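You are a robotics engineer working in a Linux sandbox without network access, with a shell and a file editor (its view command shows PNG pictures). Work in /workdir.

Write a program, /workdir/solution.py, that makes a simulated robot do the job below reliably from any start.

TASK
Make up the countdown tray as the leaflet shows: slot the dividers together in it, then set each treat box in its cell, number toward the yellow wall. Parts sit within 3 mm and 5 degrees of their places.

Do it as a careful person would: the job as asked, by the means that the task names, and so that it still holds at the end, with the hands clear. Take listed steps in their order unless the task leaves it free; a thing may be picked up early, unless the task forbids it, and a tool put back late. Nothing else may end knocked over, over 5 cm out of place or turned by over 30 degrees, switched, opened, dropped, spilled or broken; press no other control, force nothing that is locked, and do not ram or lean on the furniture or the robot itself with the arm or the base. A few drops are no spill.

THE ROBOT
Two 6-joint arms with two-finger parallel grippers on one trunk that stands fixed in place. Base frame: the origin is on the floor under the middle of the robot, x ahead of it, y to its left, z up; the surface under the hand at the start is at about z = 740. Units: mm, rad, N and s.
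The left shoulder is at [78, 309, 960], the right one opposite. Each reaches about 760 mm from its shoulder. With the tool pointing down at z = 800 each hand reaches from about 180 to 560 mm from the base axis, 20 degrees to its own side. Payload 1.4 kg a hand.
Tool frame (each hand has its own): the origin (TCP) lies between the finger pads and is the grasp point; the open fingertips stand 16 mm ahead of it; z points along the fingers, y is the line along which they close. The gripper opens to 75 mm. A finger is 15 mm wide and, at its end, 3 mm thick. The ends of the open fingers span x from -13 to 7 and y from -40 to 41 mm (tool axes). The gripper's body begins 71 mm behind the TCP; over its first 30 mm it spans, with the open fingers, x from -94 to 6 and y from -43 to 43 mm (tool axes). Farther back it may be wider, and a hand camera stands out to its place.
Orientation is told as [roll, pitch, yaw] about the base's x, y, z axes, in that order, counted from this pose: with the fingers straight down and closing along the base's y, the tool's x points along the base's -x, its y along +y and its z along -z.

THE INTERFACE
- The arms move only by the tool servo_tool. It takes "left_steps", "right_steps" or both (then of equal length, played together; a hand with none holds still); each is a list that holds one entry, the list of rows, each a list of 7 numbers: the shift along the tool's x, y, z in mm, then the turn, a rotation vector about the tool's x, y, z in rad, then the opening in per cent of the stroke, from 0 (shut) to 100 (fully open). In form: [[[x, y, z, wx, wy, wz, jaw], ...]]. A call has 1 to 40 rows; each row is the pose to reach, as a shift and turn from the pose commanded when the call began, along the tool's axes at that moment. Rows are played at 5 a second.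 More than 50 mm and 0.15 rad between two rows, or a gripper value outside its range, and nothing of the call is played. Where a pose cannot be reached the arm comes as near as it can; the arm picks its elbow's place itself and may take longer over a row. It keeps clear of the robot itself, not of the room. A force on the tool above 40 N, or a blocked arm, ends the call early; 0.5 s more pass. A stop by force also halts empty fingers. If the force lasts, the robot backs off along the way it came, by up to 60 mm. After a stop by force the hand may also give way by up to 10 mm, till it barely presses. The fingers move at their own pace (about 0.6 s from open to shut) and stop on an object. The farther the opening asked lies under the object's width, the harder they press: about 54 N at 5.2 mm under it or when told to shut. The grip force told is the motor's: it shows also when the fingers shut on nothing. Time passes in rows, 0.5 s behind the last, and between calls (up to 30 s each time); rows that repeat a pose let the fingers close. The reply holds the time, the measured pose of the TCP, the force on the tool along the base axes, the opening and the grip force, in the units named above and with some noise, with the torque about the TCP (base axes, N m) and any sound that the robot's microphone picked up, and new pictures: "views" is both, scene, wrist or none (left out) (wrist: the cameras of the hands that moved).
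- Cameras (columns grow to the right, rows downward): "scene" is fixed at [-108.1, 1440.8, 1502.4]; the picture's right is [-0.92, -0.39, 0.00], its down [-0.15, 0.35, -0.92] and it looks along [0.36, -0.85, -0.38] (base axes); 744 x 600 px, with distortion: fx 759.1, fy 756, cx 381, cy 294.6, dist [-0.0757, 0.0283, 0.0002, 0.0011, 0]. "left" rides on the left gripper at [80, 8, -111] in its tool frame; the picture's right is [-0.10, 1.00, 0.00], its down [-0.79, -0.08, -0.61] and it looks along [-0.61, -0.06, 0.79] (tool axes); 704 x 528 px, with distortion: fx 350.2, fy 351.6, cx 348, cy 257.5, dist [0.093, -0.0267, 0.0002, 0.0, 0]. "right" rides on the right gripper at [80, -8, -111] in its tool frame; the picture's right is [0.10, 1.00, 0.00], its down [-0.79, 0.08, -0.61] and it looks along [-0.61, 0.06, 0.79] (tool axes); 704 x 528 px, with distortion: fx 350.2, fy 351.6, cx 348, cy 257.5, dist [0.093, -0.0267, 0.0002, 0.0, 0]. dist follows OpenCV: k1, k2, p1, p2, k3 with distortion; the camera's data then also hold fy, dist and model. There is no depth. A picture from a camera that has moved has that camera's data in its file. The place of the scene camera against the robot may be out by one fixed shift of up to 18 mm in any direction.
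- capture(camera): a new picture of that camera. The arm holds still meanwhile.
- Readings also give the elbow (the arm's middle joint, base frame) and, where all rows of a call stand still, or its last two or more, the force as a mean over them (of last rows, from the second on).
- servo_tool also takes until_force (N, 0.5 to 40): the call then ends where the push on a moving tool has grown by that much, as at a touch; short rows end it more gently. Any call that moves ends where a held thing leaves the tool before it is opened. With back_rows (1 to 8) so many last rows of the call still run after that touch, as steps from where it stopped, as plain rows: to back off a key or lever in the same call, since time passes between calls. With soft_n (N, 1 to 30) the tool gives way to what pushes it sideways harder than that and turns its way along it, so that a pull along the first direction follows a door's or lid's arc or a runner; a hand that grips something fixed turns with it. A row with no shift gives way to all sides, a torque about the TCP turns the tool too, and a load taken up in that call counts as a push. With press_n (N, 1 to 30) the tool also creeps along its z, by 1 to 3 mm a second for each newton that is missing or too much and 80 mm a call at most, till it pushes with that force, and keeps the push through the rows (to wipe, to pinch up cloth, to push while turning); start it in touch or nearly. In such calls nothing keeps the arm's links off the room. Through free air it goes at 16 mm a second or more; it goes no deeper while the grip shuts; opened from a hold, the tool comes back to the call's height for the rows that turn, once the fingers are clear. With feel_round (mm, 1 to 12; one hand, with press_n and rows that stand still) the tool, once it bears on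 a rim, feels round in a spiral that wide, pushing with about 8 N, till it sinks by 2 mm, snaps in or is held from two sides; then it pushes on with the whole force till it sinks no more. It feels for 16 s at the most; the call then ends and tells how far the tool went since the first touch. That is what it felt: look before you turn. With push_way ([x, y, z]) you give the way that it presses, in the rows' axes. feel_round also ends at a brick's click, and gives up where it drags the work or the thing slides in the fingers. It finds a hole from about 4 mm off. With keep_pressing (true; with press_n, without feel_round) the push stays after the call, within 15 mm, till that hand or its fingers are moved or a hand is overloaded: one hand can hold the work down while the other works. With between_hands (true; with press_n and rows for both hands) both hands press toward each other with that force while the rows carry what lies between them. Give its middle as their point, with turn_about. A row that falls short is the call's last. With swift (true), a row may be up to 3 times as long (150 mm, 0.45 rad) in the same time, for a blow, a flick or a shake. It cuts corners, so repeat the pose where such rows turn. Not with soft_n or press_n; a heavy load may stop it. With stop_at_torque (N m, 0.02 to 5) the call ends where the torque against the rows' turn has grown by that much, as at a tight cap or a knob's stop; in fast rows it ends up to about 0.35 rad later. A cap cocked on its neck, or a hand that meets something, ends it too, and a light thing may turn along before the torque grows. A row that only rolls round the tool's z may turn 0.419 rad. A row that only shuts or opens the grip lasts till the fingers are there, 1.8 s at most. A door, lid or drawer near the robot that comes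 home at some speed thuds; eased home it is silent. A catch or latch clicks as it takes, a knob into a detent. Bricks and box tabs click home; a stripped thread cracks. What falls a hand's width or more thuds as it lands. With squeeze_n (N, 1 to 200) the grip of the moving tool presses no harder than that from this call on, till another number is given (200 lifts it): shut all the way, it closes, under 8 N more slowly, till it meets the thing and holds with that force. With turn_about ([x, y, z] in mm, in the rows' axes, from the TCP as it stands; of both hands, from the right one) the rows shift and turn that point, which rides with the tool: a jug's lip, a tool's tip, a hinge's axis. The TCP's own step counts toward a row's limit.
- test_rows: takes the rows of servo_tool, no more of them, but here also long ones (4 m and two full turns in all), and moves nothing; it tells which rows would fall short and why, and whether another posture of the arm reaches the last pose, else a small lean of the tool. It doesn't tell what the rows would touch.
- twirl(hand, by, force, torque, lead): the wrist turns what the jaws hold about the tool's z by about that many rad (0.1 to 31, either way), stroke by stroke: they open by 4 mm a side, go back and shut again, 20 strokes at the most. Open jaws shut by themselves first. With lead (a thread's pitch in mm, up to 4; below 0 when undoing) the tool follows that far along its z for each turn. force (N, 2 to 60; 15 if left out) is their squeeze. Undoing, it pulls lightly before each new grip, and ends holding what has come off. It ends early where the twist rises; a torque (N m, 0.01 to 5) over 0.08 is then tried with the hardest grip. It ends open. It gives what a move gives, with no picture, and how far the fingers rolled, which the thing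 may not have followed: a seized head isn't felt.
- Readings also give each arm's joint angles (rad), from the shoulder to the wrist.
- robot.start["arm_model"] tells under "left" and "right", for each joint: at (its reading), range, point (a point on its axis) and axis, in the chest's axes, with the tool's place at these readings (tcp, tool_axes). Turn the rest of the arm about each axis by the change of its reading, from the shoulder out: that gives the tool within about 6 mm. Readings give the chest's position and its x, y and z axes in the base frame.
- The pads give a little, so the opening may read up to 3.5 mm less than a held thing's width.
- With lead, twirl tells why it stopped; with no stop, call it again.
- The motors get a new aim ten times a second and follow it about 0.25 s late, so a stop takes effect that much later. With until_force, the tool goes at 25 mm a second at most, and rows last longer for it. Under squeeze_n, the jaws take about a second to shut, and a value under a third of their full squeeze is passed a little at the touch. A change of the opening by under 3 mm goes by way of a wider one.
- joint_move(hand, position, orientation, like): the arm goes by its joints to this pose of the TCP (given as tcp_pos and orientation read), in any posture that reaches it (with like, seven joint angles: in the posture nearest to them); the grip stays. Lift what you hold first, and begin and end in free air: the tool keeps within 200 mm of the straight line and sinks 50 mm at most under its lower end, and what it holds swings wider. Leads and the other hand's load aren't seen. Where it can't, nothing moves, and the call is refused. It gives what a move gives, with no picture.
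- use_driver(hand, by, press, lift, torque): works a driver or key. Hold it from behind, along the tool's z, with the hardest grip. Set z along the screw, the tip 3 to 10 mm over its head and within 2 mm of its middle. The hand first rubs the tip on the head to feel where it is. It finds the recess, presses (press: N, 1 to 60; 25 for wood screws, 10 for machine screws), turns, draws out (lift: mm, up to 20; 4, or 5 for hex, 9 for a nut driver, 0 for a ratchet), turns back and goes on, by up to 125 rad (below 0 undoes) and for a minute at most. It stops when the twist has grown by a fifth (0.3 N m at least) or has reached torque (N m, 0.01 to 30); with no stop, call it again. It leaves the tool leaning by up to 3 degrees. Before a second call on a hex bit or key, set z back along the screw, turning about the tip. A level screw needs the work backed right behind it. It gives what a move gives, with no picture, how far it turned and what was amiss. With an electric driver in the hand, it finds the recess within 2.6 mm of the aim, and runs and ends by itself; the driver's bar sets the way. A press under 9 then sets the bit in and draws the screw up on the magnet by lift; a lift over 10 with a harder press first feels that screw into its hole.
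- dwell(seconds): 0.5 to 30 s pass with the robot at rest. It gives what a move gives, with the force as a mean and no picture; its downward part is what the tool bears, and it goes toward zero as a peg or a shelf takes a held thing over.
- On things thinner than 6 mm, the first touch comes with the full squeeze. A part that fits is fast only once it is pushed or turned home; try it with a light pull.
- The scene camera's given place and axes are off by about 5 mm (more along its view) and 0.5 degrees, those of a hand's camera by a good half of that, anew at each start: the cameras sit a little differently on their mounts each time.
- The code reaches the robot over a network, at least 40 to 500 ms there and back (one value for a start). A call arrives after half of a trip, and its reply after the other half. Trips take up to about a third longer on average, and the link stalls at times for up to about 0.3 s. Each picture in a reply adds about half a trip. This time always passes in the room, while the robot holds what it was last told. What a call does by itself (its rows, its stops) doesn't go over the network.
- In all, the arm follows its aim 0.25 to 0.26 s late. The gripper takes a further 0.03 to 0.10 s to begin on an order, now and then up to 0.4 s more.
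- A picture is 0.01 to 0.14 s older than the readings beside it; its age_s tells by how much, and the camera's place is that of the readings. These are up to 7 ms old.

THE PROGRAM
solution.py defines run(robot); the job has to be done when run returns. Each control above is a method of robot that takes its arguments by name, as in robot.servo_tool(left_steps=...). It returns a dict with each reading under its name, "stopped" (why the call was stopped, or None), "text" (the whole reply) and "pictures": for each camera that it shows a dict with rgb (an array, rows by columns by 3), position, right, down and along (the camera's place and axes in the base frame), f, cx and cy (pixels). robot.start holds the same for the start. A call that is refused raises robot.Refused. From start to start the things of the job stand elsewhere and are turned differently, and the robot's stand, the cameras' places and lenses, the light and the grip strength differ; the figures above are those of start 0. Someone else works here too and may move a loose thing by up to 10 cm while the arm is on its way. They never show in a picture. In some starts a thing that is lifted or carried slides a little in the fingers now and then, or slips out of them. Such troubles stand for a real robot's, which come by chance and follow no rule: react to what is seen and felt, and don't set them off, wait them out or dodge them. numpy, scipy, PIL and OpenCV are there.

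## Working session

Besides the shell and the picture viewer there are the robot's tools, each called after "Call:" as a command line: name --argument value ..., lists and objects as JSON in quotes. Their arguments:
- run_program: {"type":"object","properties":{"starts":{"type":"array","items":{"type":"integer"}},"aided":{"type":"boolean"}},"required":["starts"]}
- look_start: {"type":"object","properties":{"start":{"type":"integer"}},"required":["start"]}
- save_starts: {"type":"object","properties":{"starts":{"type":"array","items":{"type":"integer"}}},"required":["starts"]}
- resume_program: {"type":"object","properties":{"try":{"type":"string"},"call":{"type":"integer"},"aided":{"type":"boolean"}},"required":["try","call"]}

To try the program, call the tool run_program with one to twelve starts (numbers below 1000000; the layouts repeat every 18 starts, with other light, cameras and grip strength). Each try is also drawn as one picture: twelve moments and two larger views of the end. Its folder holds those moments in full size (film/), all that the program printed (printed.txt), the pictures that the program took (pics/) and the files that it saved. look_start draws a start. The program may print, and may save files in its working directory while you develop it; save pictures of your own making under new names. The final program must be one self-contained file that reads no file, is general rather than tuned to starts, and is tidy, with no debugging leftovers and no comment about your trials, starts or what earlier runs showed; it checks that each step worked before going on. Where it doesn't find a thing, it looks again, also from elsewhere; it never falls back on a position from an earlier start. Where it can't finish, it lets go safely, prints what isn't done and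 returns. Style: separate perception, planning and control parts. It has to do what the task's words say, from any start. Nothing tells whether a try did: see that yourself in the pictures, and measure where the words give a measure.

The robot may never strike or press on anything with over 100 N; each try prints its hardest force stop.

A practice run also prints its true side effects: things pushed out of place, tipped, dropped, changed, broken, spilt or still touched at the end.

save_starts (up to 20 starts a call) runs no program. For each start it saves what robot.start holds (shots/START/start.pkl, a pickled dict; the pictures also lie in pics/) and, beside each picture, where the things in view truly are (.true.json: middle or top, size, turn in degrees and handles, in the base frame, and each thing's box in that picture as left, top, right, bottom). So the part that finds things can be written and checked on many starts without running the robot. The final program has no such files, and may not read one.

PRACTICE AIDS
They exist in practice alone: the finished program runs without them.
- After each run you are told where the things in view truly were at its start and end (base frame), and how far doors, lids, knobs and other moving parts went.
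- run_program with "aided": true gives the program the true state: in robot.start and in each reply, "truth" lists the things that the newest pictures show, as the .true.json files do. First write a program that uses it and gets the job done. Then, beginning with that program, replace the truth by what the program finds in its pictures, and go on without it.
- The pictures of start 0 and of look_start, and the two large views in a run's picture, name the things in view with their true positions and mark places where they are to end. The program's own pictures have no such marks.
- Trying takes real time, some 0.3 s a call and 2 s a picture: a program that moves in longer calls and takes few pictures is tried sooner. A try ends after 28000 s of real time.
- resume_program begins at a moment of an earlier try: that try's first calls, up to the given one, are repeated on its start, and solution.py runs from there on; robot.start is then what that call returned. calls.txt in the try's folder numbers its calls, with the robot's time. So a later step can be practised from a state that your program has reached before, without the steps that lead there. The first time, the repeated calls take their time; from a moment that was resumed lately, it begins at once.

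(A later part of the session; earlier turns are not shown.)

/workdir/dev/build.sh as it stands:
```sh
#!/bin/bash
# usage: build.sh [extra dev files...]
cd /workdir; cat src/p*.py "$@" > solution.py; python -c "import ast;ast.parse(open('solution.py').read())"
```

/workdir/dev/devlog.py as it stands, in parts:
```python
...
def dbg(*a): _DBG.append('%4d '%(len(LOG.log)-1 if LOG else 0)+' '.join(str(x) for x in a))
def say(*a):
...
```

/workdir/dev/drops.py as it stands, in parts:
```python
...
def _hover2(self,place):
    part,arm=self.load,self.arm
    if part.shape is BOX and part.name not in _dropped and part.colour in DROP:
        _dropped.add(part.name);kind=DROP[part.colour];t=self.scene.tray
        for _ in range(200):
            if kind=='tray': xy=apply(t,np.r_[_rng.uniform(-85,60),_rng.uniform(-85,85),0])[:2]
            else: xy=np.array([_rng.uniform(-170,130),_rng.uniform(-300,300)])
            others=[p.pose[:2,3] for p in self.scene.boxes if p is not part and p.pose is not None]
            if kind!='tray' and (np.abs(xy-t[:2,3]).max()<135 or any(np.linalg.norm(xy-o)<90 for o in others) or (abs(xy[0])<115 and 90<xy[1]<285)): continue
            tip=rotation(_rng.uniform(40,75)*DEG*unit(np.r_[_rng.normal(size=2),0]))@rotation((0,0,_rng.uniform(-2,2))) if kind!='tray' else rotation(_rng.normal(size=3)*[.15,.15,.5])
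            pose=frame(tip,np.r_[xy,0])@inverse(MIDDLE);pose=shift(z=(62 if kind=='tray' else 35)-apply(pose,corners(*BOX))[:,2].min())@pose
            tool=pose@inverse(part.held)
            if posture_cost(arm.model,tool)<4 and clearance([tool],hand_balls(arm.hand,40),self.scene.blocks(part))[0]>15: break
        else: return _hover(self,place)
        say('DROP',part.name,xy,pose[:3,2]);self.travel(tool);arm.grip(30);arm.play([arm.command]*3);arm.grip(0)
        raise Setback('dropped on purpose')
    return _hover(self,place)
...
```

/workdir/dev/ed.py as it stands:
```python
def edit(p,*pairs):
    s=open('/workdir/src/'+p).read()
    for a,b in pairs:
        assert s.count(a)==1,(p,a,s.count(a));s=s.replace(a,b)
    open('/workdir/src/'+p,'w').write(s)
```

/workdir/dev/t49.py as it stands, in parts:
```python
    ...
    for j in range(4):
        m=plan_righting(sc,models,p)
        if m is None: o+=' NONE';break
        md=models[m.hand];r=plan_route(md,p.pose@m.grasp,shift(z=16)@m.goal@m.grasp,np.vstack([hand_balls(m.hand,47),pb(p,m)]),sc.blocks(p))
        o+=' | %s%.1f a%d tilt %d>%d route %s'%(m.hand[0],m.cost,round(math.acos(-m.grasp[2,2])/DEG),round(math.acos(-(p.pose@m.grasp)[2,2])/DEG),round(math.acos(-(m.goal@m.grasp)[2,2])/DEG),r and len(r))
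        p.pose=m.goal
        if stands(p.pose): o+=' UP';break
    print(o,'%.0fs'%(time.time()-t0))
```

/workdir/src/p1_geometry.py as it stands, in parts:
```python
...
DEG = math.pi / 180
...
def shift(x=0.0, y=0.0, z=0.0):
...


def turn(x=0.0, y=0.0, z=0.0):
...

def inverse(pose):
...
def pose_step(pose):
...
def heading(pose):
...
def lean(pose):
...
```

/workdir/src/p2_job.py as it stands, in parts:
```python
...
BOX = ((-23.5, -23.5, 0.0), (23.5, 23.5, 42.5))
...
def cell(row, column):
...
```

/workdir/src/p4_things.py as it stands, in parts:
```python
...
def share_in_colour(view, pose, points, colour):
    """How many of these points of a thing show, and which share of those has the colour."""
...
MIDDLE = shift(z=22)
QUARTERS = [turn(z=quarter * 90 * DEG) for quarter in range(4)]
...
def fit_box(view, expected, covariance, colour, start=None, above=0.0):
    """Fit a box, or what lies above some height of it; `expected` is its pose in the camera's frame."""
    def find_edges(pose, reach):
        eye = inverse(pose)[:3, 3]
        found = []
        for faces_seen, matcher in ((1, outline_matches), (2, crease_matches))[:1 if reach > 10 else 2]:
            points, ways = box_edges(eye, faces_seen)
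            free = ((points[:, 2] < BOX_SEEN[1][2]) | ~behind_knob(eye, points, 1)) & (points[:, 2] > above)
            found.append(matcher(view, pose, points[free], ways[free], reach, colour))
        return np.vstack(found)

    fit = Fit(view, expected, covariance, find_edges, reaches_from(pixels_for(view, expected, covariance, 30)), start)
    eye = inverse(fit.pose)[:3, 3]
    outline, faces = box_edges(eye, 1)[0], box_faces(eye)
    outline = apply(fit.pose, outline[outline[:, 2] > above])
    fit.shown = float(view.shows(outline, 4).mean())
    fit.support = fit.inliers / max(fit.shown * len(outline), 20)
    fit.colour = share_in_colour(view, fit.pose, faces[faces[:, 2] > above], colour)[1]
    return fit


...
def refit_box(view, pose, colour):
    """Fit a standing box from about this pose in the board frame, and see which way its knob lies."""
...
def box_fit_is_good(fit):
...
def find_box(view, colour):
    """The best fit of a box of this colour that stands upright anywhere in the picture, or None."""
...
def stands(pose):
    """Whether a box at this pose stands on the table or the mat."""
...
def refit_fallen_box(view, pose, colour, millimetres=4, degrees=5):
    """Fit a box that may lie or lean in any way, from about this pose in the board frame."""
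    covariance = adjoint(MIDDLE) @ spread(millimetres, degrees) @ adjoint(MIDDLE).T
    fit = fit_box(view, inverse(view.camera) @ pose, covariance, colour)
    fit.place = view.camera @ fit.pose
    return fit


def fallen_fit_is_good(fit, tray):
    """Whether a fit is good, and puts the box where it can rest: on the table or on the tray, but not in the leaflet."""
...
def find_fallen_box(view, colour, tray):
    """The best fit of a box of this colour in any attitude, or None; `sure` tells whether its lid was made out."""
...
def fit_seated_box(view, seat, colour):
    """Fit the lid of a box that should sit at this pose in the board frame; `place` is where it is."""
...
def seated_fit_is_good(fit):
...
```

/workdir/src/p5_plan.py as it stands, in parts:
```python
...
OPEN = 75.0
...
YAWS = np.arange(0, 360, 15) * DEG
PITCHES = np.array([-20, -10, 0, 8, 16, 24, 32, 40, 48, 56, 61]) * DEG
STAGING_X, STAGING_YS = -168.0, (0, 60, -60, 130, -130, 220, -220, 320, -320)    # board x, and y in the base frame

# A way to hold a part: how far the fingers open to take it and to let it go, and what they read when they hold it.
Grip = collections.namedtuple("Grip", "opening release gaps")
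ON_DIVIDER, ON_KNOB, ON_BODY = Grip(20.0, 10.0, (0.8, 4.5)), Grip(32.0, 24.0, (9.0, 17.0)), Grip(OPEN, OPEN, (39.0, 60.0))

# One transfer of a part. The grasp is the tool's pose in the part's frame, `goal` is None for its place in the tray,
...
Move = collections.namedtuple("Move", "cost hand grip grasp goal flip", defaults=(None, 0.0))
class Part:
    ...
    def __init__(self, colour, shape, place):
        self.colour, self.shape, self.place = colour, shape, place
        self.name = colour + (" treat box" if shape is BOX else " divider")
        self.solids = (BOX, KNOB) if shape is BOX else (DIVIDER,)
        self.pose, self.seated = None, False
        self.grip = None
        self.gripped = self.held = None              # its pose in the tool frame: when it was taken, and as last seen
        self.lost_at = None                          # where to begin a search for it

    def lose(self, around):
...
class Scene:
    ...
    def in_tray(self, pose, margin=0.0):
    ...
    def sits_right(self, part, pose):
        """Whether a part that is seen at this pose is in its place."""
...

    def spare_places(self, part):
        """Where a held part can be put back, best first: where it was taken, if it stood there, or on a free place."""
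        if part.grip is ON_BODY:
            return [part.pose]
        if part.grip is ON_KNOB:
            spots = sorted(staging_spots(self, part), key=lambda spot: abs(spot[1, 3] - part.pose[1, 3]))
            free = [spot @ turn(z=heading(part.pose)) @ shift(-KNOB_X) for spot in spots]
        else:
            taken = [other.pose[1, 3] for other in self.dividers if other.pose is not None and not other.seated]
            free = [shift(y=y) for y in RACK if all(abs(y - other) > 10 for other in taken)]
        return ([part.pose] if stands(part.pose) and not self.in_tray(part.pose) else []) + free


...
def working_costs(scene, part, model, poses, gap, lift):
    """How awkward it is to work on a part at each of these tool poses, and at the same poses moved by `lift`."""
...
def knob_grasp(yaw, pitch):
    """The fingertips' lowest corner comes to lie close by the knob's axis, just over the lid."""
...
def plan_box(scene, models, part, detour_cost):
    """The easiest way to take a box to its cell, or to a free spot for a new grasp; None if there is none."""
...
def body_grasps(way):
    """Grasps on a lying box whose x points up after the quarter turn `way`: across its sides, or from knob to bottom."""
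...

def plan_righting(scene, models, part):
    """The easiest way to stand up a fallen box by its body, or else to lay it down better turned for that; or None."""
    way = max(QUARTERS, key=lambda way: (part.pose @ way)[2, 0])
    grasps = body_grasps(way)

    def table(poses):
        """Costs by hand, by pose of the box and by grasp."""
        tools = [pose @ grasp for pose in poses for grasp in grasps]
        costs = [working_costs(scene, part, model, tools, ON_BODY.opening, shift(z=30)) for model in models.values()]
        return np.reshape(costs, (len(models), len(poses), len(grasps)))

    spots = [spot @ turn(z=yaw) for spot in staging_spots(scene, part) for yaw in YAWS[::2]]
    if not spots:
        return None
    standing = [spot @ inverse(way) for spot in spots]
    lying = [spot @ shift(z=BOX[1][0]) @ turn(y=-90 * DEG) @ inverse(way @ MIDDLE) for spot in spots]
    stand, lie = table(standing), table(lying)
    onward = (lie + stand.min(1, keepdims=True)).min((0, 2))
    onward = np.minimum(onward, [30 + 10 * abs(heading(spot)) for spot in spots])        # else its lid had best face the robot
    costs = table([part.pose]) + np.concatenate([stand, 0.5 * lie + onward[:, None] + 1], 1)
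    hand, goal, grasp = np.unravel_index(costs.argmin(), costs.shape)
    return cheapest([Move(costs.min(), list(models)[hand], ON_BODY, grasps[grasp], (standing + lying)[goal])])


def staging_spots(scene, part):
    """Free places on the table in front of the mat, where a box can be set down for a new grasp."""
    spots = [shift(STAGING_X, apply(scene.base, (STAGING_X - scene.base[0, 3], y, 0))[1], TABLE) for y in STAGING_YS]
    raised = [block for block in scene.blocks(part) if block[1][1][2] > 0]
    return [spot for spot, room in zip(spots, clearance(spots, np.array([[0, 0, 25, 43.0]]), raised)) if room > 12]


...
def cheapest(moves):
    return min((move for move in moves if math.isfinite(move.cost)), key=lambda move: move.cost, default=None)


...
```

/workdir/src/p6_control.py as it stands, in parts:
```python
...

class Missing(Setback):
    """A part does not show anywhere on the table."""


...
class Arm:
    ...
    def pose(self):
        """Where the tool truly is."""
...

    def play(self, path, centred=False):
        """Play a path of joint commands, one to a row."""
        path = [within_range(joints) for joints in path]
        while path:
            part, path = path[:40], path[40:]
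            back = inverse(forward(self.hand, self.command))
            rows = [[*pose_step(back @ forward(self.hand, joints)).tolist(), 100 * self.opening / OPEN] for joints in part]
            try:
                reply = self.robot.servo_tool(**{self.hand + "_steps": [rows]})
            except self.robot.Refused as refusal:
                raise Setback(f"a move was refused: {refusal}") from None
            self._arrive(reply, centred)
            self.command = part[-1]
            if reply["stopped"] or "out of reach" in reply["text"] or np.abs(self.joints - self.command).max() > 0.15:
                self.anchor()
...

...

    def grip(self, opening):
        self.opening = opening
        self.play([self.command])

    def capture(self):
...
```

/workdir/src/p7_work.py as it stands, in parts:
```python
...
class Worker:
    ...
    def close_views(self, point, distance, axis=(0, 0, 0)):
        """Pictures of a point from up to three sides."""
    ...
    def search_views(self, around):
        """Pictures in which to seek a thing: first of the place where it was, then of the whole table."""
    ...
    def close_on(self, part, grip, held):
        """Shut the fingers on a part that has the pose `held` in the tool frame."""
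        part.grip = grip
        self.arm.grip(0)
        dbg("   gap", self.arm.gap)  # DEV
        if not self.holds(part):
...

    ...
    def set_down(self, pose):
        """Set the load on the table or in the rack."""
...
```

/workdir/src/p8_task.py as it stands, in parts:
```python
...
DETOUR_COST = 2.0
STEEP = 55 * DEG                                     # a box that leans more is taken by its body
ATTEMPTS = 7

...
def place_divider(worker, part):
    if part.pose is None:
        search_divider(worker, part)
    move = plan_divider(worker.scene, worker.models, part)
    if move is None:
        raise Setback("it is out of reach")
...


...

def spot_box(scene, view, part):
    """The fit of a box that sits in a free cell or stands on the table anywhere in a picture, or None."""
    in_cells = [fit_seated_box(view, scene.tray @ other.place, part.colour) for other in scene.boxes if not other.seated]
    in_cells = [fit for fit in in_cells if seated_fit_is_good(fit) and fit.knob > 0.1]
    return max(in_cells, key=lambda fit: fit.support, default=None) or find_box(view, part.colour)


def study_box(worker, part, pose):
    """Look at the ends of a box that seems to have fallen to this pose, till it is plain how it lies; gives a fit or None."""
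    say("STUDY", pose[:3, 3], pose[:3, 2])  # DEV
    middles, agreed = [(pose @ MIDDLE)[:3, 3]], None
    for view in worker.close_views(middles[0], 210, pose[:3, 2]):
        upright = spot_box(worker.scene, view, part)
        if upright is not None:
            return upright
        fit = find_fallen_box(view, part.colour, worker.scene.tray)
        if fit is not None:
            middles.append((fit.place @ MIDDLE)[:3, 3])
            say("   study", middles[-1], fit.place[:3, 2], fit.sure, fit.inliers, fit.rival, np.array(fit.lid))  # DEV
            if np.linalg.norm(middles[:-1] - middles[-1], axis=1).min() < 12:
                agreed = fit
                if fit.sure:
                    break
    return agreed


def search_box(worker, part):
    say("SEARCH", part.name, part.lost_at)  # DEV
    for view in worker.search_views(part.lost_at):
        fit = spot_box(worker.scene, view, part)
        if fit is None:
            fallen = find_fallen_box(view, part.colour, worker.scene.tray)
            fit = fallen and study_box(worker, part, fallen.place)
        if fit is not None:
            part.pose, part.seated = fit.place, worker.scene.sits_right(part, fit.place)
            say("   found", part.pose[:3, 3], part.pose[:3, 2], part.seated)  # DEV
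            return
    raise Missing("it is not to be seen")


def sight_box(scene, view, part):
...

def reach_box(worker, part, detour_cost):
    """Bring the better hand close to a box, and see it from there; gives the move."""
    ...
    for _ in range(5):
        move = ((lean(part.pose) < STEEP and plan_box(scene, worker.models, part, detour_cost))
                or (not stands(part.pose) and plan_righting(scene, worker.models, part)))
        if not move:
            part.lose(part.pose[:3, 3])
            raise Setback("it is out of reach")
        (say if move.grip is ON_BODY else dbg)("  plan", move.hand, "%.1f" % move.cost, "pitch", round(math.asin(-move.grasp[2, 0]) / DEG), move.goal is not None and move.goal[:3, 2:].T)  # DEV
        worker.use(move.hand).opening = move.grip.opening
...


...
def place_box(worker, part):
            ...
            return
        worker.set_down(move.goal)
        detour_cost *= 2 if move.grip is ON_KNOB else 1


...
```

View /workdir/pics/a.png

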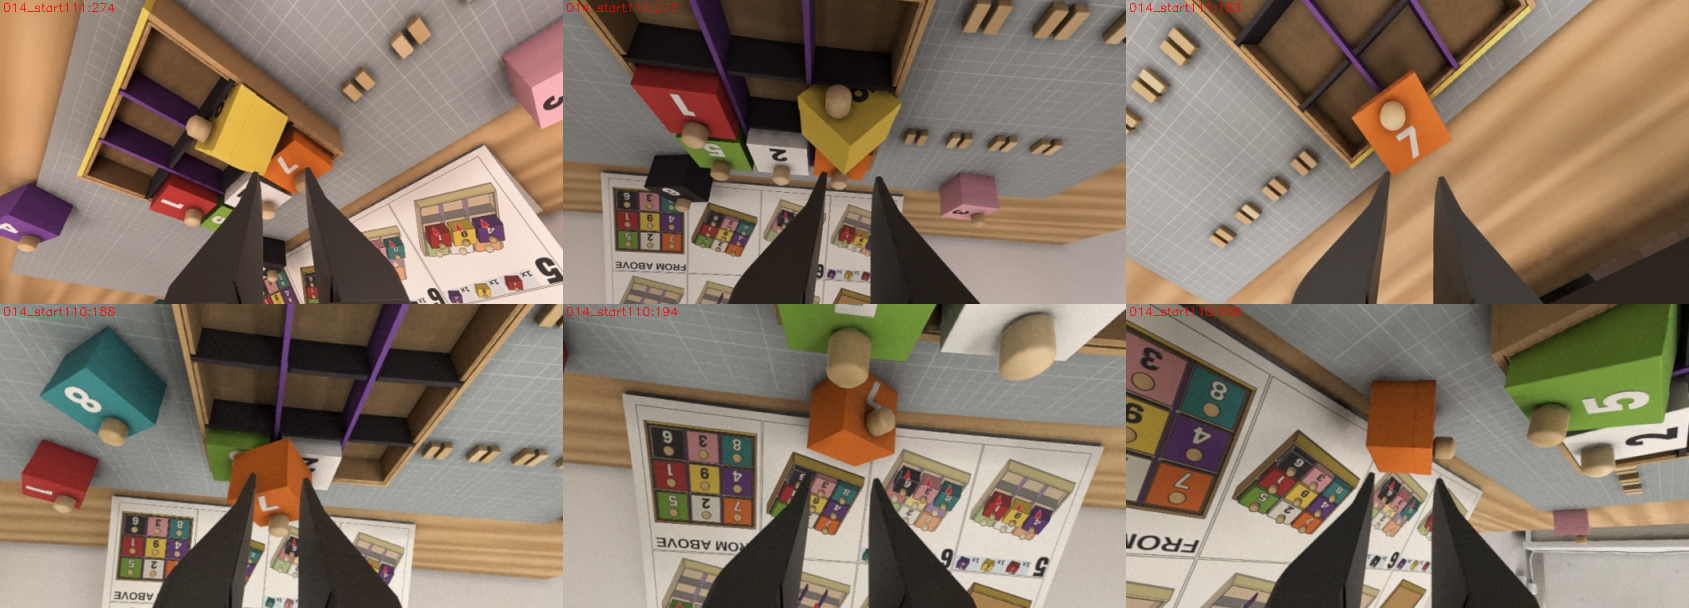

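```bash
cd /workdir && python - <<'E'
exec(open('/workdir/dev/ed.py').read())
edit('p4_things.py',
("    fit.colour = share_in_colour(view, fit.pose, faces[faces[:, 2] > above], colour)[1]\n","    fit.colour = share_in_colour(view, fit.pose, faces[faces[:, 2] > above], colour)[1]\n    fit.fallen = False\n"),
('''    fit = fit_box(view, inverse(view.camera) @ pose, covariance, colour)
    fit.place = view.camera @ fit.pose
''','''    fit = fit_box(view, inverse(view.camera) @ pose, covariance, colour)
    fit.place, fit.fallen = view.camera @ fit.pose, True
'''))
edit('p5_plan.py',
('''# A way to hold a part: how far the fingers open to take it and to let it go, and what they read when they hold it.
Grip = collections.namedtuple("Grip", "opening release gaps")
ON_DIVIDER, ON_KNOB, ON_BODY = Grip(20.0, 10.0, (0.8, 4.5)), Grip(32.0, 24.0, (9.0, 17.0)), Grip(OPEN, OPEN, (39.0, 60.0))
''','''# A way to hold a part: how far the fingers open to take it and to let it go, how hard they may squeeze it,
# and between which values they read when they hold it. A box's body is thin card.
Grip = collections.namedtuple("Grip", "opening release squeeze gaps")
ON_DIVIDER = Grip(20.0, 10.0, 200, (0.8, 4.5))
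ON_KNOB = Grip(32.0, 24.0, 200, (9.0, 17.0))
ON_BODY = Grip(OPEN, OPEN, 7, (39.0, 60.0))
'''),
('''        self.lost_at = None                          # where to begin a search for it
''','''        self.lost_at = None                          # where to begin a search for it, if one is needed
'''),
('''    def spare_places(''','''    def blocked(self, part):
        """Whether another box lies in or over a box's cell."""
        others = [other.pose @ MIDDLE for other in self.boxes if other is not part and other.pose is not None and not other.seated]
        return any(np.abs((inverse(self.tray @ part.place) @ pose)[:2, 3]).max() < 2 * BOX[1][0] for pose in others)

    def spare_places('''))
s=open('src/p5_plan.py').read()
a,b=s.index('def plan_righting('),s.index('def staging_spots(')
s=s[:a]+'''def plan_righting(scene, models, part):
    """The easiest way to stand up a fallen box, or else to lay it down better turned for that; None if there is none."""
    def table(poses):
        """Costs by hand, by pose of the box and by grasp."""
        tools = [pose @ grasp for pose in poses for grasp in grasps]
        costs = [working_costs(scene, part, model, tools, grip.opening, shift(z=30)) for model in models.values()]
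        return np.reshape(costs, (len(models), len(poses), len(grasps)))

    way = max(QUARTERS, key=lambda way: (part.pose @ way)[2, 0])
    spots = [spot @ turn(z=yaw) for spot in staging_spots(scene, part) for yaw in YAWS[::2]]
    standing = [spot @ inverse(way) for spot in spots]
    lying = [spot @ shift(z=BOX[1][0]) @ turn(y=-90 * DEG) @ inverse(way @ MIDDLE) for spot in spots]
    turned_away = np.array([abs(heading(spot)) for spot in spots])   # of the lid, from the robot
    steep_grasps = [knob_grasp(yaw, pitch * DEG) for yaw in YAWS[::2] for pitch in (-90, -70, -50, -35, 45, 61)]
    moves = []
    for grip, grasps in ((ON_KNOB, steep_grasps), (ON_BODY, body_grasps(way))) if spots else ():
        stand, lie = table(standing), table(lying)
        onward = np.minimum((lie + stand.min(1, keepdims=True)).min((0, 2)), 30 + 10 * turned_away)
        costs = table([part.pose]) + np.concatenate([stand, 0.5 * lie + onward[:, None] + 1], 1) + RIGHTING_COST
        hand, goal, grasp = np.unravel_index(costs.argmin(), costs.shape)
        moves.append(Move(costs.min(), list(models)[hand], grip, grasps[grasp], (standing + lying)[goal]))
    return cheapest(moves)


'''+s[b:]
s=s.replace("STAGING_X, STAGING_YS =","RIGHTING_COST = 4.0\nSTAGING_X, STAGING_YS =")
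s=s.replace("for move in moves if math.isfinite(move.cost))","for move in moves if move and math.isfinite(move.cost))")
open('src/p5_plan.py','w').write(s)
edit('p6_control.py',
('def play(self, path, centred=False):','def play(self, path, centred=False, **options):'),
('''**{self.hand + "_steps": [rows]})''','''**{self.hand + "_steps": [rows]}, **options)'''),
('''    def grip(self, opening):
        self.opening = opening
        self.play([self.command])
''','''    def grip(self, opening, **options):
        """Open or shut the fingers, and wait till they are at rest."""
        self.opening = opening
        for _ in range(4):
            before = self.gap
            self.play([self.command], **options)
            if abs(self.gap - before) < 0.5 or options.get("squeeze_n", 200) == 200:
                break
'''),
('''class Missing(Setback):
    """A part does not show anywhere on the table."""''','''class DeadEnd(Setback):
    """A step that is not worth trying again as things stand."""'''))
edit('p7_work.py',("        part.grip = grip\n        self.arm.grip(0)","        part.grip = grip\n        self.arm.grip(0, squeeze_n=grip.squeeze)"))
s=open('src/p8_task.py').read().replace('Missing','DeadEnd')
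a,b=s.index('def spot_box('),s.index('def reach_box(')
s=s[:a]+'''def spot_box(scene, view, part):
    """The best fit of a box anywhere in a picture, or None: it may sit in a free cell, stand on the table, or have fallen."""
    in_cells = [fit_seated_box(view, scene.tray @ other.place, part.colour) for other in scene.boxes if not other.seated]
    fits = [fit for fit in in_cells if seated_fit_is_good(fit) and fit.knob > 0.1]
    fits += [fit for fit in [find_box(view, part.colour)] if fit and not scene.in_tray(fit.place, 18)]
    fits += filter(None, [find_fallen_box(view, part.colour, scene.tray)])
    dbg("   spot", [(round(fit.support, 2), fit.fallen, fit.place[:3, 3].round()) for fit in fits])  # DEV
    return max(fits, key=lambda fit: fit.support - 0.12 * fit.fallen, default=None)


def study_box(worker, part, pose):
    """Look at the ends of a box that seems to have fallen to this pose, till it is plain how it lies; gives a fit or None."""
    say("STUDY", pose[:3, 3], pose[:3, 2])  # DEV
    middles, agreed = [(pose @ MIDDLE)[:3, 3]], None
    for view in worker.close_views(middles[0], 220, pose[:3, 2]):
        fit = spot_box(worker.scene, view, part)
        if fit is not None and not fit.fallen:
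            return fit
        if fit is not None:
            middles.append((fit.place @ MIDDLE)[:3, 3])
            say("   study", middles[-1], fit.place[:3, 2], fit.sure, fit.inliers, fit.rival, np.array(fit.lid))  # DEV
            if np.linalg.norm(middles[:-1] - middles[-1], axis=1).min() < 12:
                agreed = fit
                if fit.sure:
                    break
    return agreed


def search_box(worker, part):
    say("SEARCH", part.name, part.lost_at)  # DEV
    for view in worker.search_views(part.lost_at):
        fit = spot_box(worker.scene, view, part)
        if fit is not None and fit.fallen:
            fit = study_box(worker, part, fit.place)
        if fit is not None:
            part.pose, part.lost_at, part.seated = fit.place, None, worker.scene.sits_right(part, fit.place)
            say("   found", part.pose[:3, 3], part.pose[:3, 2], part.seated)  # DEV
            return
    raise DeadEnd("it is not to be seen")


def sight_box(scene, view, part):
    """Fit a box in a picture from close by; if it is not plainly as it was seen before, seek it in the whole picture."""
    if stands(part.pose):
        fit = refit_box(view, part.pose, part.colour)
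        dbg("   box shown %.2f sup %.2f col %.2f knob %.2f lead %.2f" % (fit.shown, fit.support, fit.colour, fit.knob, fit.knob_lead), pose_step(inverse(part.pose) @ fit.place) * [1, 1, 1, 57, 57, 57])  # DEV
        good = box_fit_is_good(fit)
    else:
        fit = refit_fallen_box(view, part.pose, part.colour)
        dbg("   fallen shown %.2f sup %.2f col %.2f" % (fit.shown, fit.support, fit.colour), pose_step(inverse(part.pose) @ fit.place) * [1, 1, 1, 57, 57, 57])  # DEV
        good = fallen_fit_is_good(fit, scene.tray)
    if good and fit.support > 0.9:
        return fit
    other = spot_box(scene, view, part)
    if good and (other is None or other.support < fit.support + 0.15):
        return fit
    return None if other is None or other.fallen else other


'''+s[b:]
open('src/p8_task.py','w').write(s)
edit('p8_task.py',
('''        move = ((lean(part.pose) < STEEP and plan_box(scene, worker.models, part, detour_cost))
                or (not stands(part.pose) and plan_righting(scene, worker.models, part)))
        if not move:
            part.lose(part.pose[:3, 3])
''','''        move = plan_box(scene, worker.models, part, detour_cost)
        if lean(part.pose) > 25 * DEG:
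            move = cheapest([move, plan_righting(scene, worker.models, part)])
        if move is None:
            part.lost_at = part.pose[:3, 3]
'''),
("(say if move.grip is ON_BODY else dbg)(\"  plan\", move.hand,","(dbg if stands(part.pose) else say)(\"  plan\", move.hand, move.grip.opening,"),
("move.goal is not None and move.goal[:3, 2:].T)","move.goal is not None and move.goal[:3, 2:].T.ravel())"),
("STEEP = 55 * DEG                                     # a box that leans more is taken by its body\n",""),
('''    if part.pose is None:
        search_box(worker, part)
    detour_cost''','''    if part.pose is None or part.lost_at is not None:
        search_box(worker, part)
    if not part.seated and worker.scene.blocked(part):
        raise DeadEnd("another box lies in its way")
    detour_cost'''),
('''        worker.set_down(move.goal)
        detour_cost *= 2 if move.grip is ON_KNOB else 1
''','''        detour_cost *= 2 if stands(part.pose) else 1
        worker.set_down(move.goal)
'''))
edit('p5_plan.py',("        if part.grip is ON_BODY:\n            return [part.pose]\n        if part.grip is ON_KNOB:","        if part.shape is BOX and lean(part.pose) > 45 * DEG:\n            return [part.pose]\n        if part.shape is BOX:"))
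E
sed -i "s/o+=' | %s%.1f a%d/o+=' | '+'KB'[m.grip is ON_BODY]+' %s%.1f a%d/; s/hand_balls(m.hand,47)/hand_balls(m.hand,47 if m.grip is ON_BODY else 14)/; s/m=plan_righting(sc,models,p)/m=cheapest([plan_box(sc,models,p,2),plan_righting(sc,models,p)]);m=m and (m if m.goal is not None else m._replace(goal=p.place))/; s/if stands(p.pose)/if lean(p.pose)<.1/" dev/t49.py; (python dev/t49.py 1 & python dev/t49.py 2; wait) 2>&1 | cut -c1-150
```

```text
15 orange base [ 594. -187.] lid -67: | K r4.5 a61 tilt 41>61 route 33 UP 7s
1 red base [ 524. -303.] lid 68: | B r7.2 a90 tilt 0>0 route 12 | K r4.2 a56 tilt 34>56 route 19 UP 11s
15 green base [ 468. -111.] lid -123: | K r5.3 a50 tilt 40>50 route 20 UP 5s
10 orange base [ 550. -162.] lid -119: | K r5.6 a35 tilt 60>35 route 20 UP 5s
17 red base [ 514. -378.] lid -12: | B r6.6 a120 tilt 30>30 route 23 | K l4.2 a48 tilt 42>48 route 34 UP 13s
12 red base [ 454. -141.] lid 125: | B r7.2 a90 tilt 15>15 route 16 | K r4.2 a48 tilt 42>48 route 22 UP 10s
10 yellow base [633. 166.] lid -81: | B l8.1 a90 tilt 30>30 route 32 | B l5.1 a45 tilt 45>45 route 33 UP 11s
5 teal base [ 671. -138.] lid -110: | K r5.4 a61 tilt 41>61 route 35 UP 7s
12 green base [633. -14.] lid 73: NONE 5s
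15 yellow base [505. 492.] lid -128: | B l5.2 a45 tilt 45>45 route 21 UP 7s
8 red base [ 426. -189.] lid -146: | K r5.6 a50 tilt 40>50 route 22 UP 7s
15 white base [342. 152.] lid -139: | K l5.0 a61 tilt 41>61 route 23 UP 6s
1 pink base [377. 108.] lid -111: | K l4.6 a61 tilt 32>61 route 20 UP 7s
6 black base [646. -60.] lid 36: | B r6.8 a135 tilt 45>45 route 17 | K l4.3 a56 tilt 34>56 route 30 UP 12s
8 yellow base [667. 305.] lid 52: | B l7.4 a135 tilt 45>45 route 23 | K r5.0 a56 tilt 37>56 route 27 UP 14s
17 orange base [614. -24.] lid -62: | K r7.1 a50 tilt 48>50 route 42 UP 7s
4 red base [ 501. -195.] lid 10: | B r6.7 a120 tilt 30>30 route 16 | K l3.9 a48 tilt 42>48 route 28 UP 11s
13 pink base [458. 271.] lid -76: | B l6.9 a90 tilt 0>0 route 30 | K l4.4 a56 tilt 34>56 route 30 UP 14s
2 orange base [ 568. -408.] lid 48: | B r7.0 a120 tilt 30>30 route 22 | K l5.1 a61 tilt 29>61 route 28 UP 12s
7 teal base [574. -69.] lid -90: | K r4.1 a40 tilt 50>40 route 36 UP 7s
1 orange base [ 336. -230.] lid -7: | B r6.9 a90 tilt 0>0 route 19 | K r4.5 a56 tilt 34>56 route 19 UP 11s
17 green base [ 610. -264.] lid 100: | B r9.0 a90 tilt 30>30 route 28 | B r5.1 a45 tilt 45>45 route 35 UP 13s
13 white base [666.  62.] lid -174: NONE 5s
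2 red base [ 649. -223.] lid -139: | B r5.4 a45 tilt 45>45 route 33 UP 6s
13 teal base [ 525. -111.] lid -170: | B r5.1 a45 tilt 45>45 route 27 UP 7s
8 red base [ 420. -200.] lid -53: | K r5.0 a48 tilt 44>48 route 33 UP 7s
3 purple base [ 403. -194.] lid -58: | K r4.6 a56 tilt 34>56 route 25 UP 7s
9 black base [ 657. -273.] lid 53: | B r7.6 a135 tilt 45>45 route 15 | K r4.5 a56 tilt 34>56 route 21 UP 11s
```

```bash
cd /workdir && sed -i 's/for pitch in (-90, -70, -50, -35, 45, 61)/for pitch in (-61, -48, -35, 48, 61)/' src/p5_plan.py && sed -i 's/_rng.uniform(40,75)/_rng.uniform(80,100)/; s/62 if kind==.tray. else 35/62 if kind=="tray" else 22/; s/for _ in range(200)/for _ in range(1500)/' dev/drops.py && bash dev/build.sh dev/devlog.py dev/drops.py
cat > dev/sum.sh <<'E'
#!/bin/bash
# short story of a run
grep -v "divider\|treat box$\|ODD" /workdir/runs/$1/printed.txt | cut -c1-125 | tr -s ' ' | awk '{k=$3 $4 $5; if(k!=p) print; p=k}' | head -${2:-120}
E
chmod +x dev/sum.sh
```

```text
(no output)
```

Call:
run_program --starts '[112,113]' --aided true

```text
start 112: the program ran to its end; ended at 2450 s after 935 calls; force stops 0; side effects: none; picture: runs/015_start112/film.png
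truly, at the start (base frame, mm): black divider middle [480.0, 70.0, 760.0], turned 0.0 degrees; purple divider middle [480.0, 112.0, 760.0], turned 0.0 degrees; black divider middle [480.0, 154.0, 760.0], turned 0.0 degrees; purple divider middle [480.0, 196.0, 760.0], turned 0.0 degrees; orange treat box middle [405.0, -586.0, 769.0], turned 38.0 degrees; white treat box middle [435.0, 388.0, 769.0], turned 163.0 degrees; green treat box middle [640.0, -188.0, 775.0], turned -12.0 degrees; purple treat box middle [551.0, -471.0, 775.0], turned -69.0 degrees; yellow treat box middle [250.0, 193.0, 769.0], turned -157.0 degrees; red treat box middle [501.0, -195.0, 775.0], turned -62.0 degrees; teal treat box middle [549.0, -353.0, 775.0], turned -43.0 degrees; pink treat box middle [661.0, 284.0, 775.0], turned -170.0 degrees; black treat box middle [299.0, -234.0, 769.0], turned 70.0 degrees; countdown tray middle [480.0, -55.0, 762.0], turned -90.0 degrees; countdown project board middle [515.0, -105.0, 747.0], turned -90.0 degrees
truly, at the end (base frame, mm): black divider middle [524.0, -41.0, 764.0], turned 85.0 degrees; purple divider middle [495.0, -64.0, 764.0], turned -5.0 degrees; black divider middle [471.0, -36.0, 764.0], turned -95.0 degrees; purple divider middle [500.0, -12.0, 764.0], turned -5.0 degrees; orange treat box middle [557.0, 9.0, 779.0], turned -95.0 degrees; white treat box middle [552.0, -45.0, 779.0], turned -95.0 degrees; green treat box middle [545.0, -95.0, 779.0], turned -95.0 degrees; purple treat box middle [452.0, 21.0, 779.0], turned -95.0 degrees; yellow treat box middle [502.0, 11.0, 780.0], turned -95.0 degrees; red treat box middle [493.0, -91.0, 779.0], turned -95.0 degrees; teal treat box middle [550.0, -345.0, 775.0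], turned -44.0 degrees; pink treat box middle [446.0, -35.0, 779.0], turned -95.0 degrees; black treat box middle [439.0, -87.0, 779.0], turned -95.0 degrees
 t2324] SETBACK it is out of reach
[898 t2324] yellow treat box
[898 t2324] SEARCH yellow treat box [28.48 69.78 41.58]
[900 t2336] STUDY [29.39 69.65 39.43] [ 0.14 -0.34 -0.93]
[902 t2339]    study [31.17 62.84 21.82] [ 0.14 -0.33 -0.93] False 79 78 [  0.94  -1.     0.   289.     1.  ]
[904 t2344]    study [19.97 68.62 33.59] [-0.08 -0.89  0.44] False 81 72 [  0.09   1.     0.07 289.     1.  ]
[906 t2350]    found [28.   70.   42.38] [ 0.14 -0.33 -0.93] False
The yellow treat box: it is out of reach.
[906 t2350] SETBACK it is out of reach
[906 t2350] yellow treat box
[906 t2350] SEARCH yellow treat box [28.   70.   42.38]
[908 t2361] STUDY [13.29 62.53 14.42] [ 0.99 -0.12 -0.05]
[916 t2386]    study [48.62 46.93 13.32] [ 0.47 -0.   -0.88] True 67 63 [  0.79  -0.7    0.77 281.     0.95]
[919 t2396] STUDY [32.94 90.06 37.95] [-0.02 -0.31 -0.95]
[922 t2406]    study [28.96 60.41 25.69] [ 0.09 -0.48 -0.87] True 67 52 [  0.94  -1.     0.   249.     1.  ]
[924 t2410]    study [21.14 55.74 21.73] [ 0.23 -0.55 -0.8 ] True 79 65 [  0.94  -0.98   0.14 255.     1.  ]
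[924 t2410]    found [16.12 67.84 39.41] [ 0.23 -0.55 -0.8 ] False
The yellow treat box: it is out of reach.
[924 t2410] SETBACK it is out of reach
[924 t2410] yellow treat box
[924 t2410] SEARCH yellow treat box [16.12 67.84 39.41]
[926 t2421] STUDY [32.42 66.99 35.39] [ 0.16 -0.34 -0.93]
[928 t2424]    study [31.18 63.47 21.67] [ 0.14 -0.32 -0.94] True 75 71 [  0.94  -1.     0.   289.     1.  ]
[928 t2424]    found [28.07 70.49 42.29] [ 0.14 -0.32 -0.94] False
The yellow treat box: it is out of reach.
[928 t2424] SETBACK it is out of reach
[928 t2424] yellow treat box
[928 t2424] SEARCH yellow treat box [28.07 70.49 42.29]
[930 t2432] STUDY [27.91 71.54 42.25] [ 0.1  -0.41 -0.91]
[932 t2436]    study [37.46 60.42 16.58] [ 0.33 -0.32 -0.89] True 95 78 [  0.98  -1.     0.   289.     1.  ]
[932 t2436]    found [30.29 67.52 36.13] [ 0.33 -0.32 -0.89] False
The yellow treat box: it is out of reach.
[932 t2436] SETBACK it is out of reach
[932 t2436] purple treat box
[932 t2436] SEARCH purple treat box [19.85 68.06  4.  ]
[934 t2444]    found [-30.46  73.74   2.26] [0.02 0.   1.  ] False
The purple treat box: another box lies in its way.
[934 t2444] SETBACK another box lies in its way
[934 t2444] teal treat box
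The teal treat box: another box lies in its way.
[934 t2444] SETBACK another box lies in its way
Not in place: yellow treat box, purple treat box, teal treat box.
real 3994 cpu 428 calls 936 pics 286

start 113: the program ran to its end; ended at 1104 s after 459 calls; force stops 0; side effects: none; picture: runs/015_start113/film.png
truly, at the start (base frame, mm): black divider middle [530.0, 270.0, 760.0], turned 0.0 degrees; purple divider middle [530.0, 312.0, 760.0], turned 0.0 degrees; black divider middle [530.0, 354.0, 760.0], turned 0.0 degrees; purple divider middle [530.0, 396.0, 760.0], turned 0.0 degrees; orange treat box middle [540.0, -62.0, 775.0], turned -10.0 degrees; white treat box middle [532.0, 553.0, 769.0], turned -116.0 degrees; green treat box middle [441.0, -357.0, 769.0], turned -136.0 degrees; purple treat box middle [563.0, -171.0, 775.0], turned 7.0 degrees; yellow treat box middle [447.0, 508.0, 773.0], turned -137.0 degrees; red treat box middle [477.0, 15.0, 775.0], turned -6.0 degrees; teal treat box middle [709.0, -214.0, 775.0], turned -56.0 degrees; pink treat box middle [666.0, 206.0, 775.0], turned -80.0 degrees; black treat box middle [638.0, 5.0, 775.0], turned 75.0 degrees
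truly, at the end (base frame, mm): black divider middle [559.0, 145.0, 764.0], turned -91.0 degrees; purple divider middle [531.0, 118.0, 764.0], turned -1.0 degrees; black divider middle [506.0, 145.0, 764.0], turned -91.0 degrees; purple divider middle [532.0, 172.0, 764.0], turned -1.0 degrees; orange treat box middle [586.0, 198.0, 779.0], turned -91.0 degrees; white treat box middle [585.0, 146.0, 779.0], turned -91.0 degrees; green treat box middle [585.0, 93.0, 779.0], turned -91.0 degrees; purple treat box middle [532.0, 199.0, 779.0], turned -91.0 degrees; yellow treat box middle [534.0, 144.0, 779.0], turned -92.0 degrees; red treat box middle [532.0, 92.0, 779.0], turned -91.0 degrees; teal treat box middle [480.0, 199.0, 779.0], turned -91.0 degrees; pink treat box middle [480.0, 147.0, 779.0], turned -90.0 degrees; black treat box middle [478.0, 93.0, 779.0], turned -91.0 degrees
]   plan left 32.0 0.9 pitch 16 False
[293 t688] purple treat box
[321 t754] black treat box
[329 t774]    CALL stopped in row 8 (right hand): the held thing left the tool; the commanded pose is now the measured one []
The black treat box: the right arm stopped short: stopped in row 8 (right hand): the held thing left the tool; the commanded pose is now the measured one.
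[330 t775] SETBACK the right arm stopped short: stopped in row 8 (right hand): the held thing left the tool; the commanded pose is now the measured one
[330 t775] black treat box
[333 t778] SEARCH black treat box [  53.05 -125.47    0.  ]
[336 t787]    found [  77.87 -146.46   -0.1 ] [-0.  0.  1.] False
[364 t858] pink treat box
[369 t869] DROP pink treat box [-20.43  14.94] [-0.04 -0.01  1.  ]
The pink treat box: dropped on purpose.
[373 t875] SETBACK dropped on purpose
[373 t875] pink treat box
[376 t878] SEARCH pink treat box [-16.68  16.08   0.  ]
[378 t880] STUDY [10.38  7.09 59.54] [-0.15  0.61  0.78]
[382 t892]    study [ 7.6  20.76 77.26] [-0.15  0.61  0.78] True 99 72 [  0.98   0.76   1.47 289.     0.84]
[382 t892]    found [10.95  7.43 60.09] [-0.15  0.61  0.78] False
[382 t892]   plan left 32.0 0.8 pitch 8 False
The pink treat box: it is not where it was seen.
[384 t907] SETBACK it is not where it was seen
[384 t907] pink treat box
[384 t907] SEARCH pink treat box [10.95  7.43 60.09]
[386 t912] STUDY [10.42  7.05 59.63] [-0.15  0.61  0.78]
[388 t918]    study [ 7.05 20.77 77.01] [-0.15  0.61  0.78] True 100 67 [  0.95   0.97   1.04 289.     0.84]
[388 t918]    found [10.42  7.42 59.85] [-0.15  0.61  0.78] False
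[388 t918]   plan left 32.0 1.0 pitch 8 False
The pink treat box: it is not where it was seen.
[390 t932] SETBACK it is not where it was seen
[390 t932] pink treat box
[390 t932] SEARCH pink treat box [10.42  7.42 59.85]
[394 t945] STUDY [10.18  7.14 61.19] [-0.16  0.62  0.77]
[396 t950]    study [ 7.   20.56 77.95] [-0.16  0.64  0.75] True 93 86 [  0.94   0.95   1.26 289.     0.84]
[396 t950]    found [10.57  6.47 61.44] [-0.16  0.64  0.75] False
[396 t950]   plan left 32.0 1.2 pitch 8 False
[413 t998] teal treat box
[432 t1046] DROP teal treat box [ -53.98 -157.53] [-0.94 -0.3   0.16]
The teal treat box: dropped on purpose.
[436 t1055] SETBACK dropped on purpose
[436 t1055] teal treat box
[439 t1058] SEARCH teal treat box [ -33.96 -150.74    0.  ]
[441 t1063]    found [ -22.79 -169.13   -0.07] [-0.  0.  1.] False
The tray is made up.
real 1253 cpu 124 calls 460 pics 93
```

```bash
cd /workdir; ls runs | tail -20; wc -l src/*.py; cat dev/build.sh; cat dev/sum.sh; cat dev/drops.py
```

```text
010_start61
010_start62
010_start63
010_start65
011_start72
011_start73
011_start76
011_start77
011_start78
011_start80
013_start105
013_start91
013_start92
013_start95
013_start96
013_start98
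014_start110
014_start111
015_start112
015_start113
   136 src/p1_geometry.py
    43 src/p2_job.py
   131 src/p3_arm.py
   328 src/p4_see.py
   452 src/p4_things.py
   333 src/p5_plan.py
   192 src/p6_control.py
   221 src/p7_work.py
   334 src/p8_task.py
  2170 total
#!/bin/bash
# usage: build.sh [extra dev files...]
cd /workdir; cat src/p*.py "$@" > solution.py; python -c "import ast;ast.parse(open('solution.py').read())"
#!/bin/bash
# short story of a run
grep -v "divider\|treat box$\|ODD" /workdir/runs/$1/printed.txt | cut -c1-125 | tr -s ' ' | awk '{k=$3 $4 $5; if(k!=p) print; p=k}' | head -${2:-120}


# ---- DEV ONLY: let each box fall once, to practise the recovery
_rng=np.random.default_rng();_dropped=set();_hover=Worker.hover
def _hover2(self,place):
    part,arm=self.load,self.arm
    if part.shape is BOX and part.name not in _dropped and part.colour in DROP:
        _dropped.add(part.name);kind=DROP[part.colour];t=self.scene.tray
        for _ in range(1500):
            if kind=='tray': xy=apply(t,np.r_[_rng.uniform(-85,60),_rng.uniform(-85,85),0])[:2]
            else: xy=np.array([_rng.uniform(-170,130),_rng.uniform(-300,300)])
            others=[p.pose[:2,3] for p in self.scene.boxes if p is not part and p.pose is not None]
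            if kind!='tray' and (np.abs(xy-t[:2,3]).max()<135 or any(np.linalg.norm(xy-o)<90 for o in others) or (abs(xy[0])<115 and 90<xy[1]<285)): continue
            tip=rotation(_rng.uniform(80,100)*DEG*unit(np.r_[_rng.normal(size=2),0]))@rotation((0,0,_rng.uniform(-2,2))) if kind!='tray' else rotation(_rng.normal(size=3)*[.15,.15,.5])
            pose=frame(tip,np.r_[xy,0])@inverse(MIDDLE);pose=shift(z=(62 if kind=="tray" else 22)-apply(pose,corners(*BOX))[:,2].min())@pose
            tool=pose@inverse(part.held)
            if posture_cost(arm.model,tool)<4 and clearance([tool],hand_balls(arm.hand,40),self.scene.blocks(part))[0]>15: break
        else: return _hover(self,place)
        say('DROP',part.name,xy,pose[:3,2]);self.travel(tool);arm.grip(30);arm.play([arm.command]*3);arm.grip(0)
        raise Setback('dropped on purpose')
    return _hover(self,place)
Worker.hover=_hover2
DROP=dict(green='mat',white='mat',orange='tray',red='mat',yellow='tray',purple='mat',black='mat',pink='tray',teal='mat')
```

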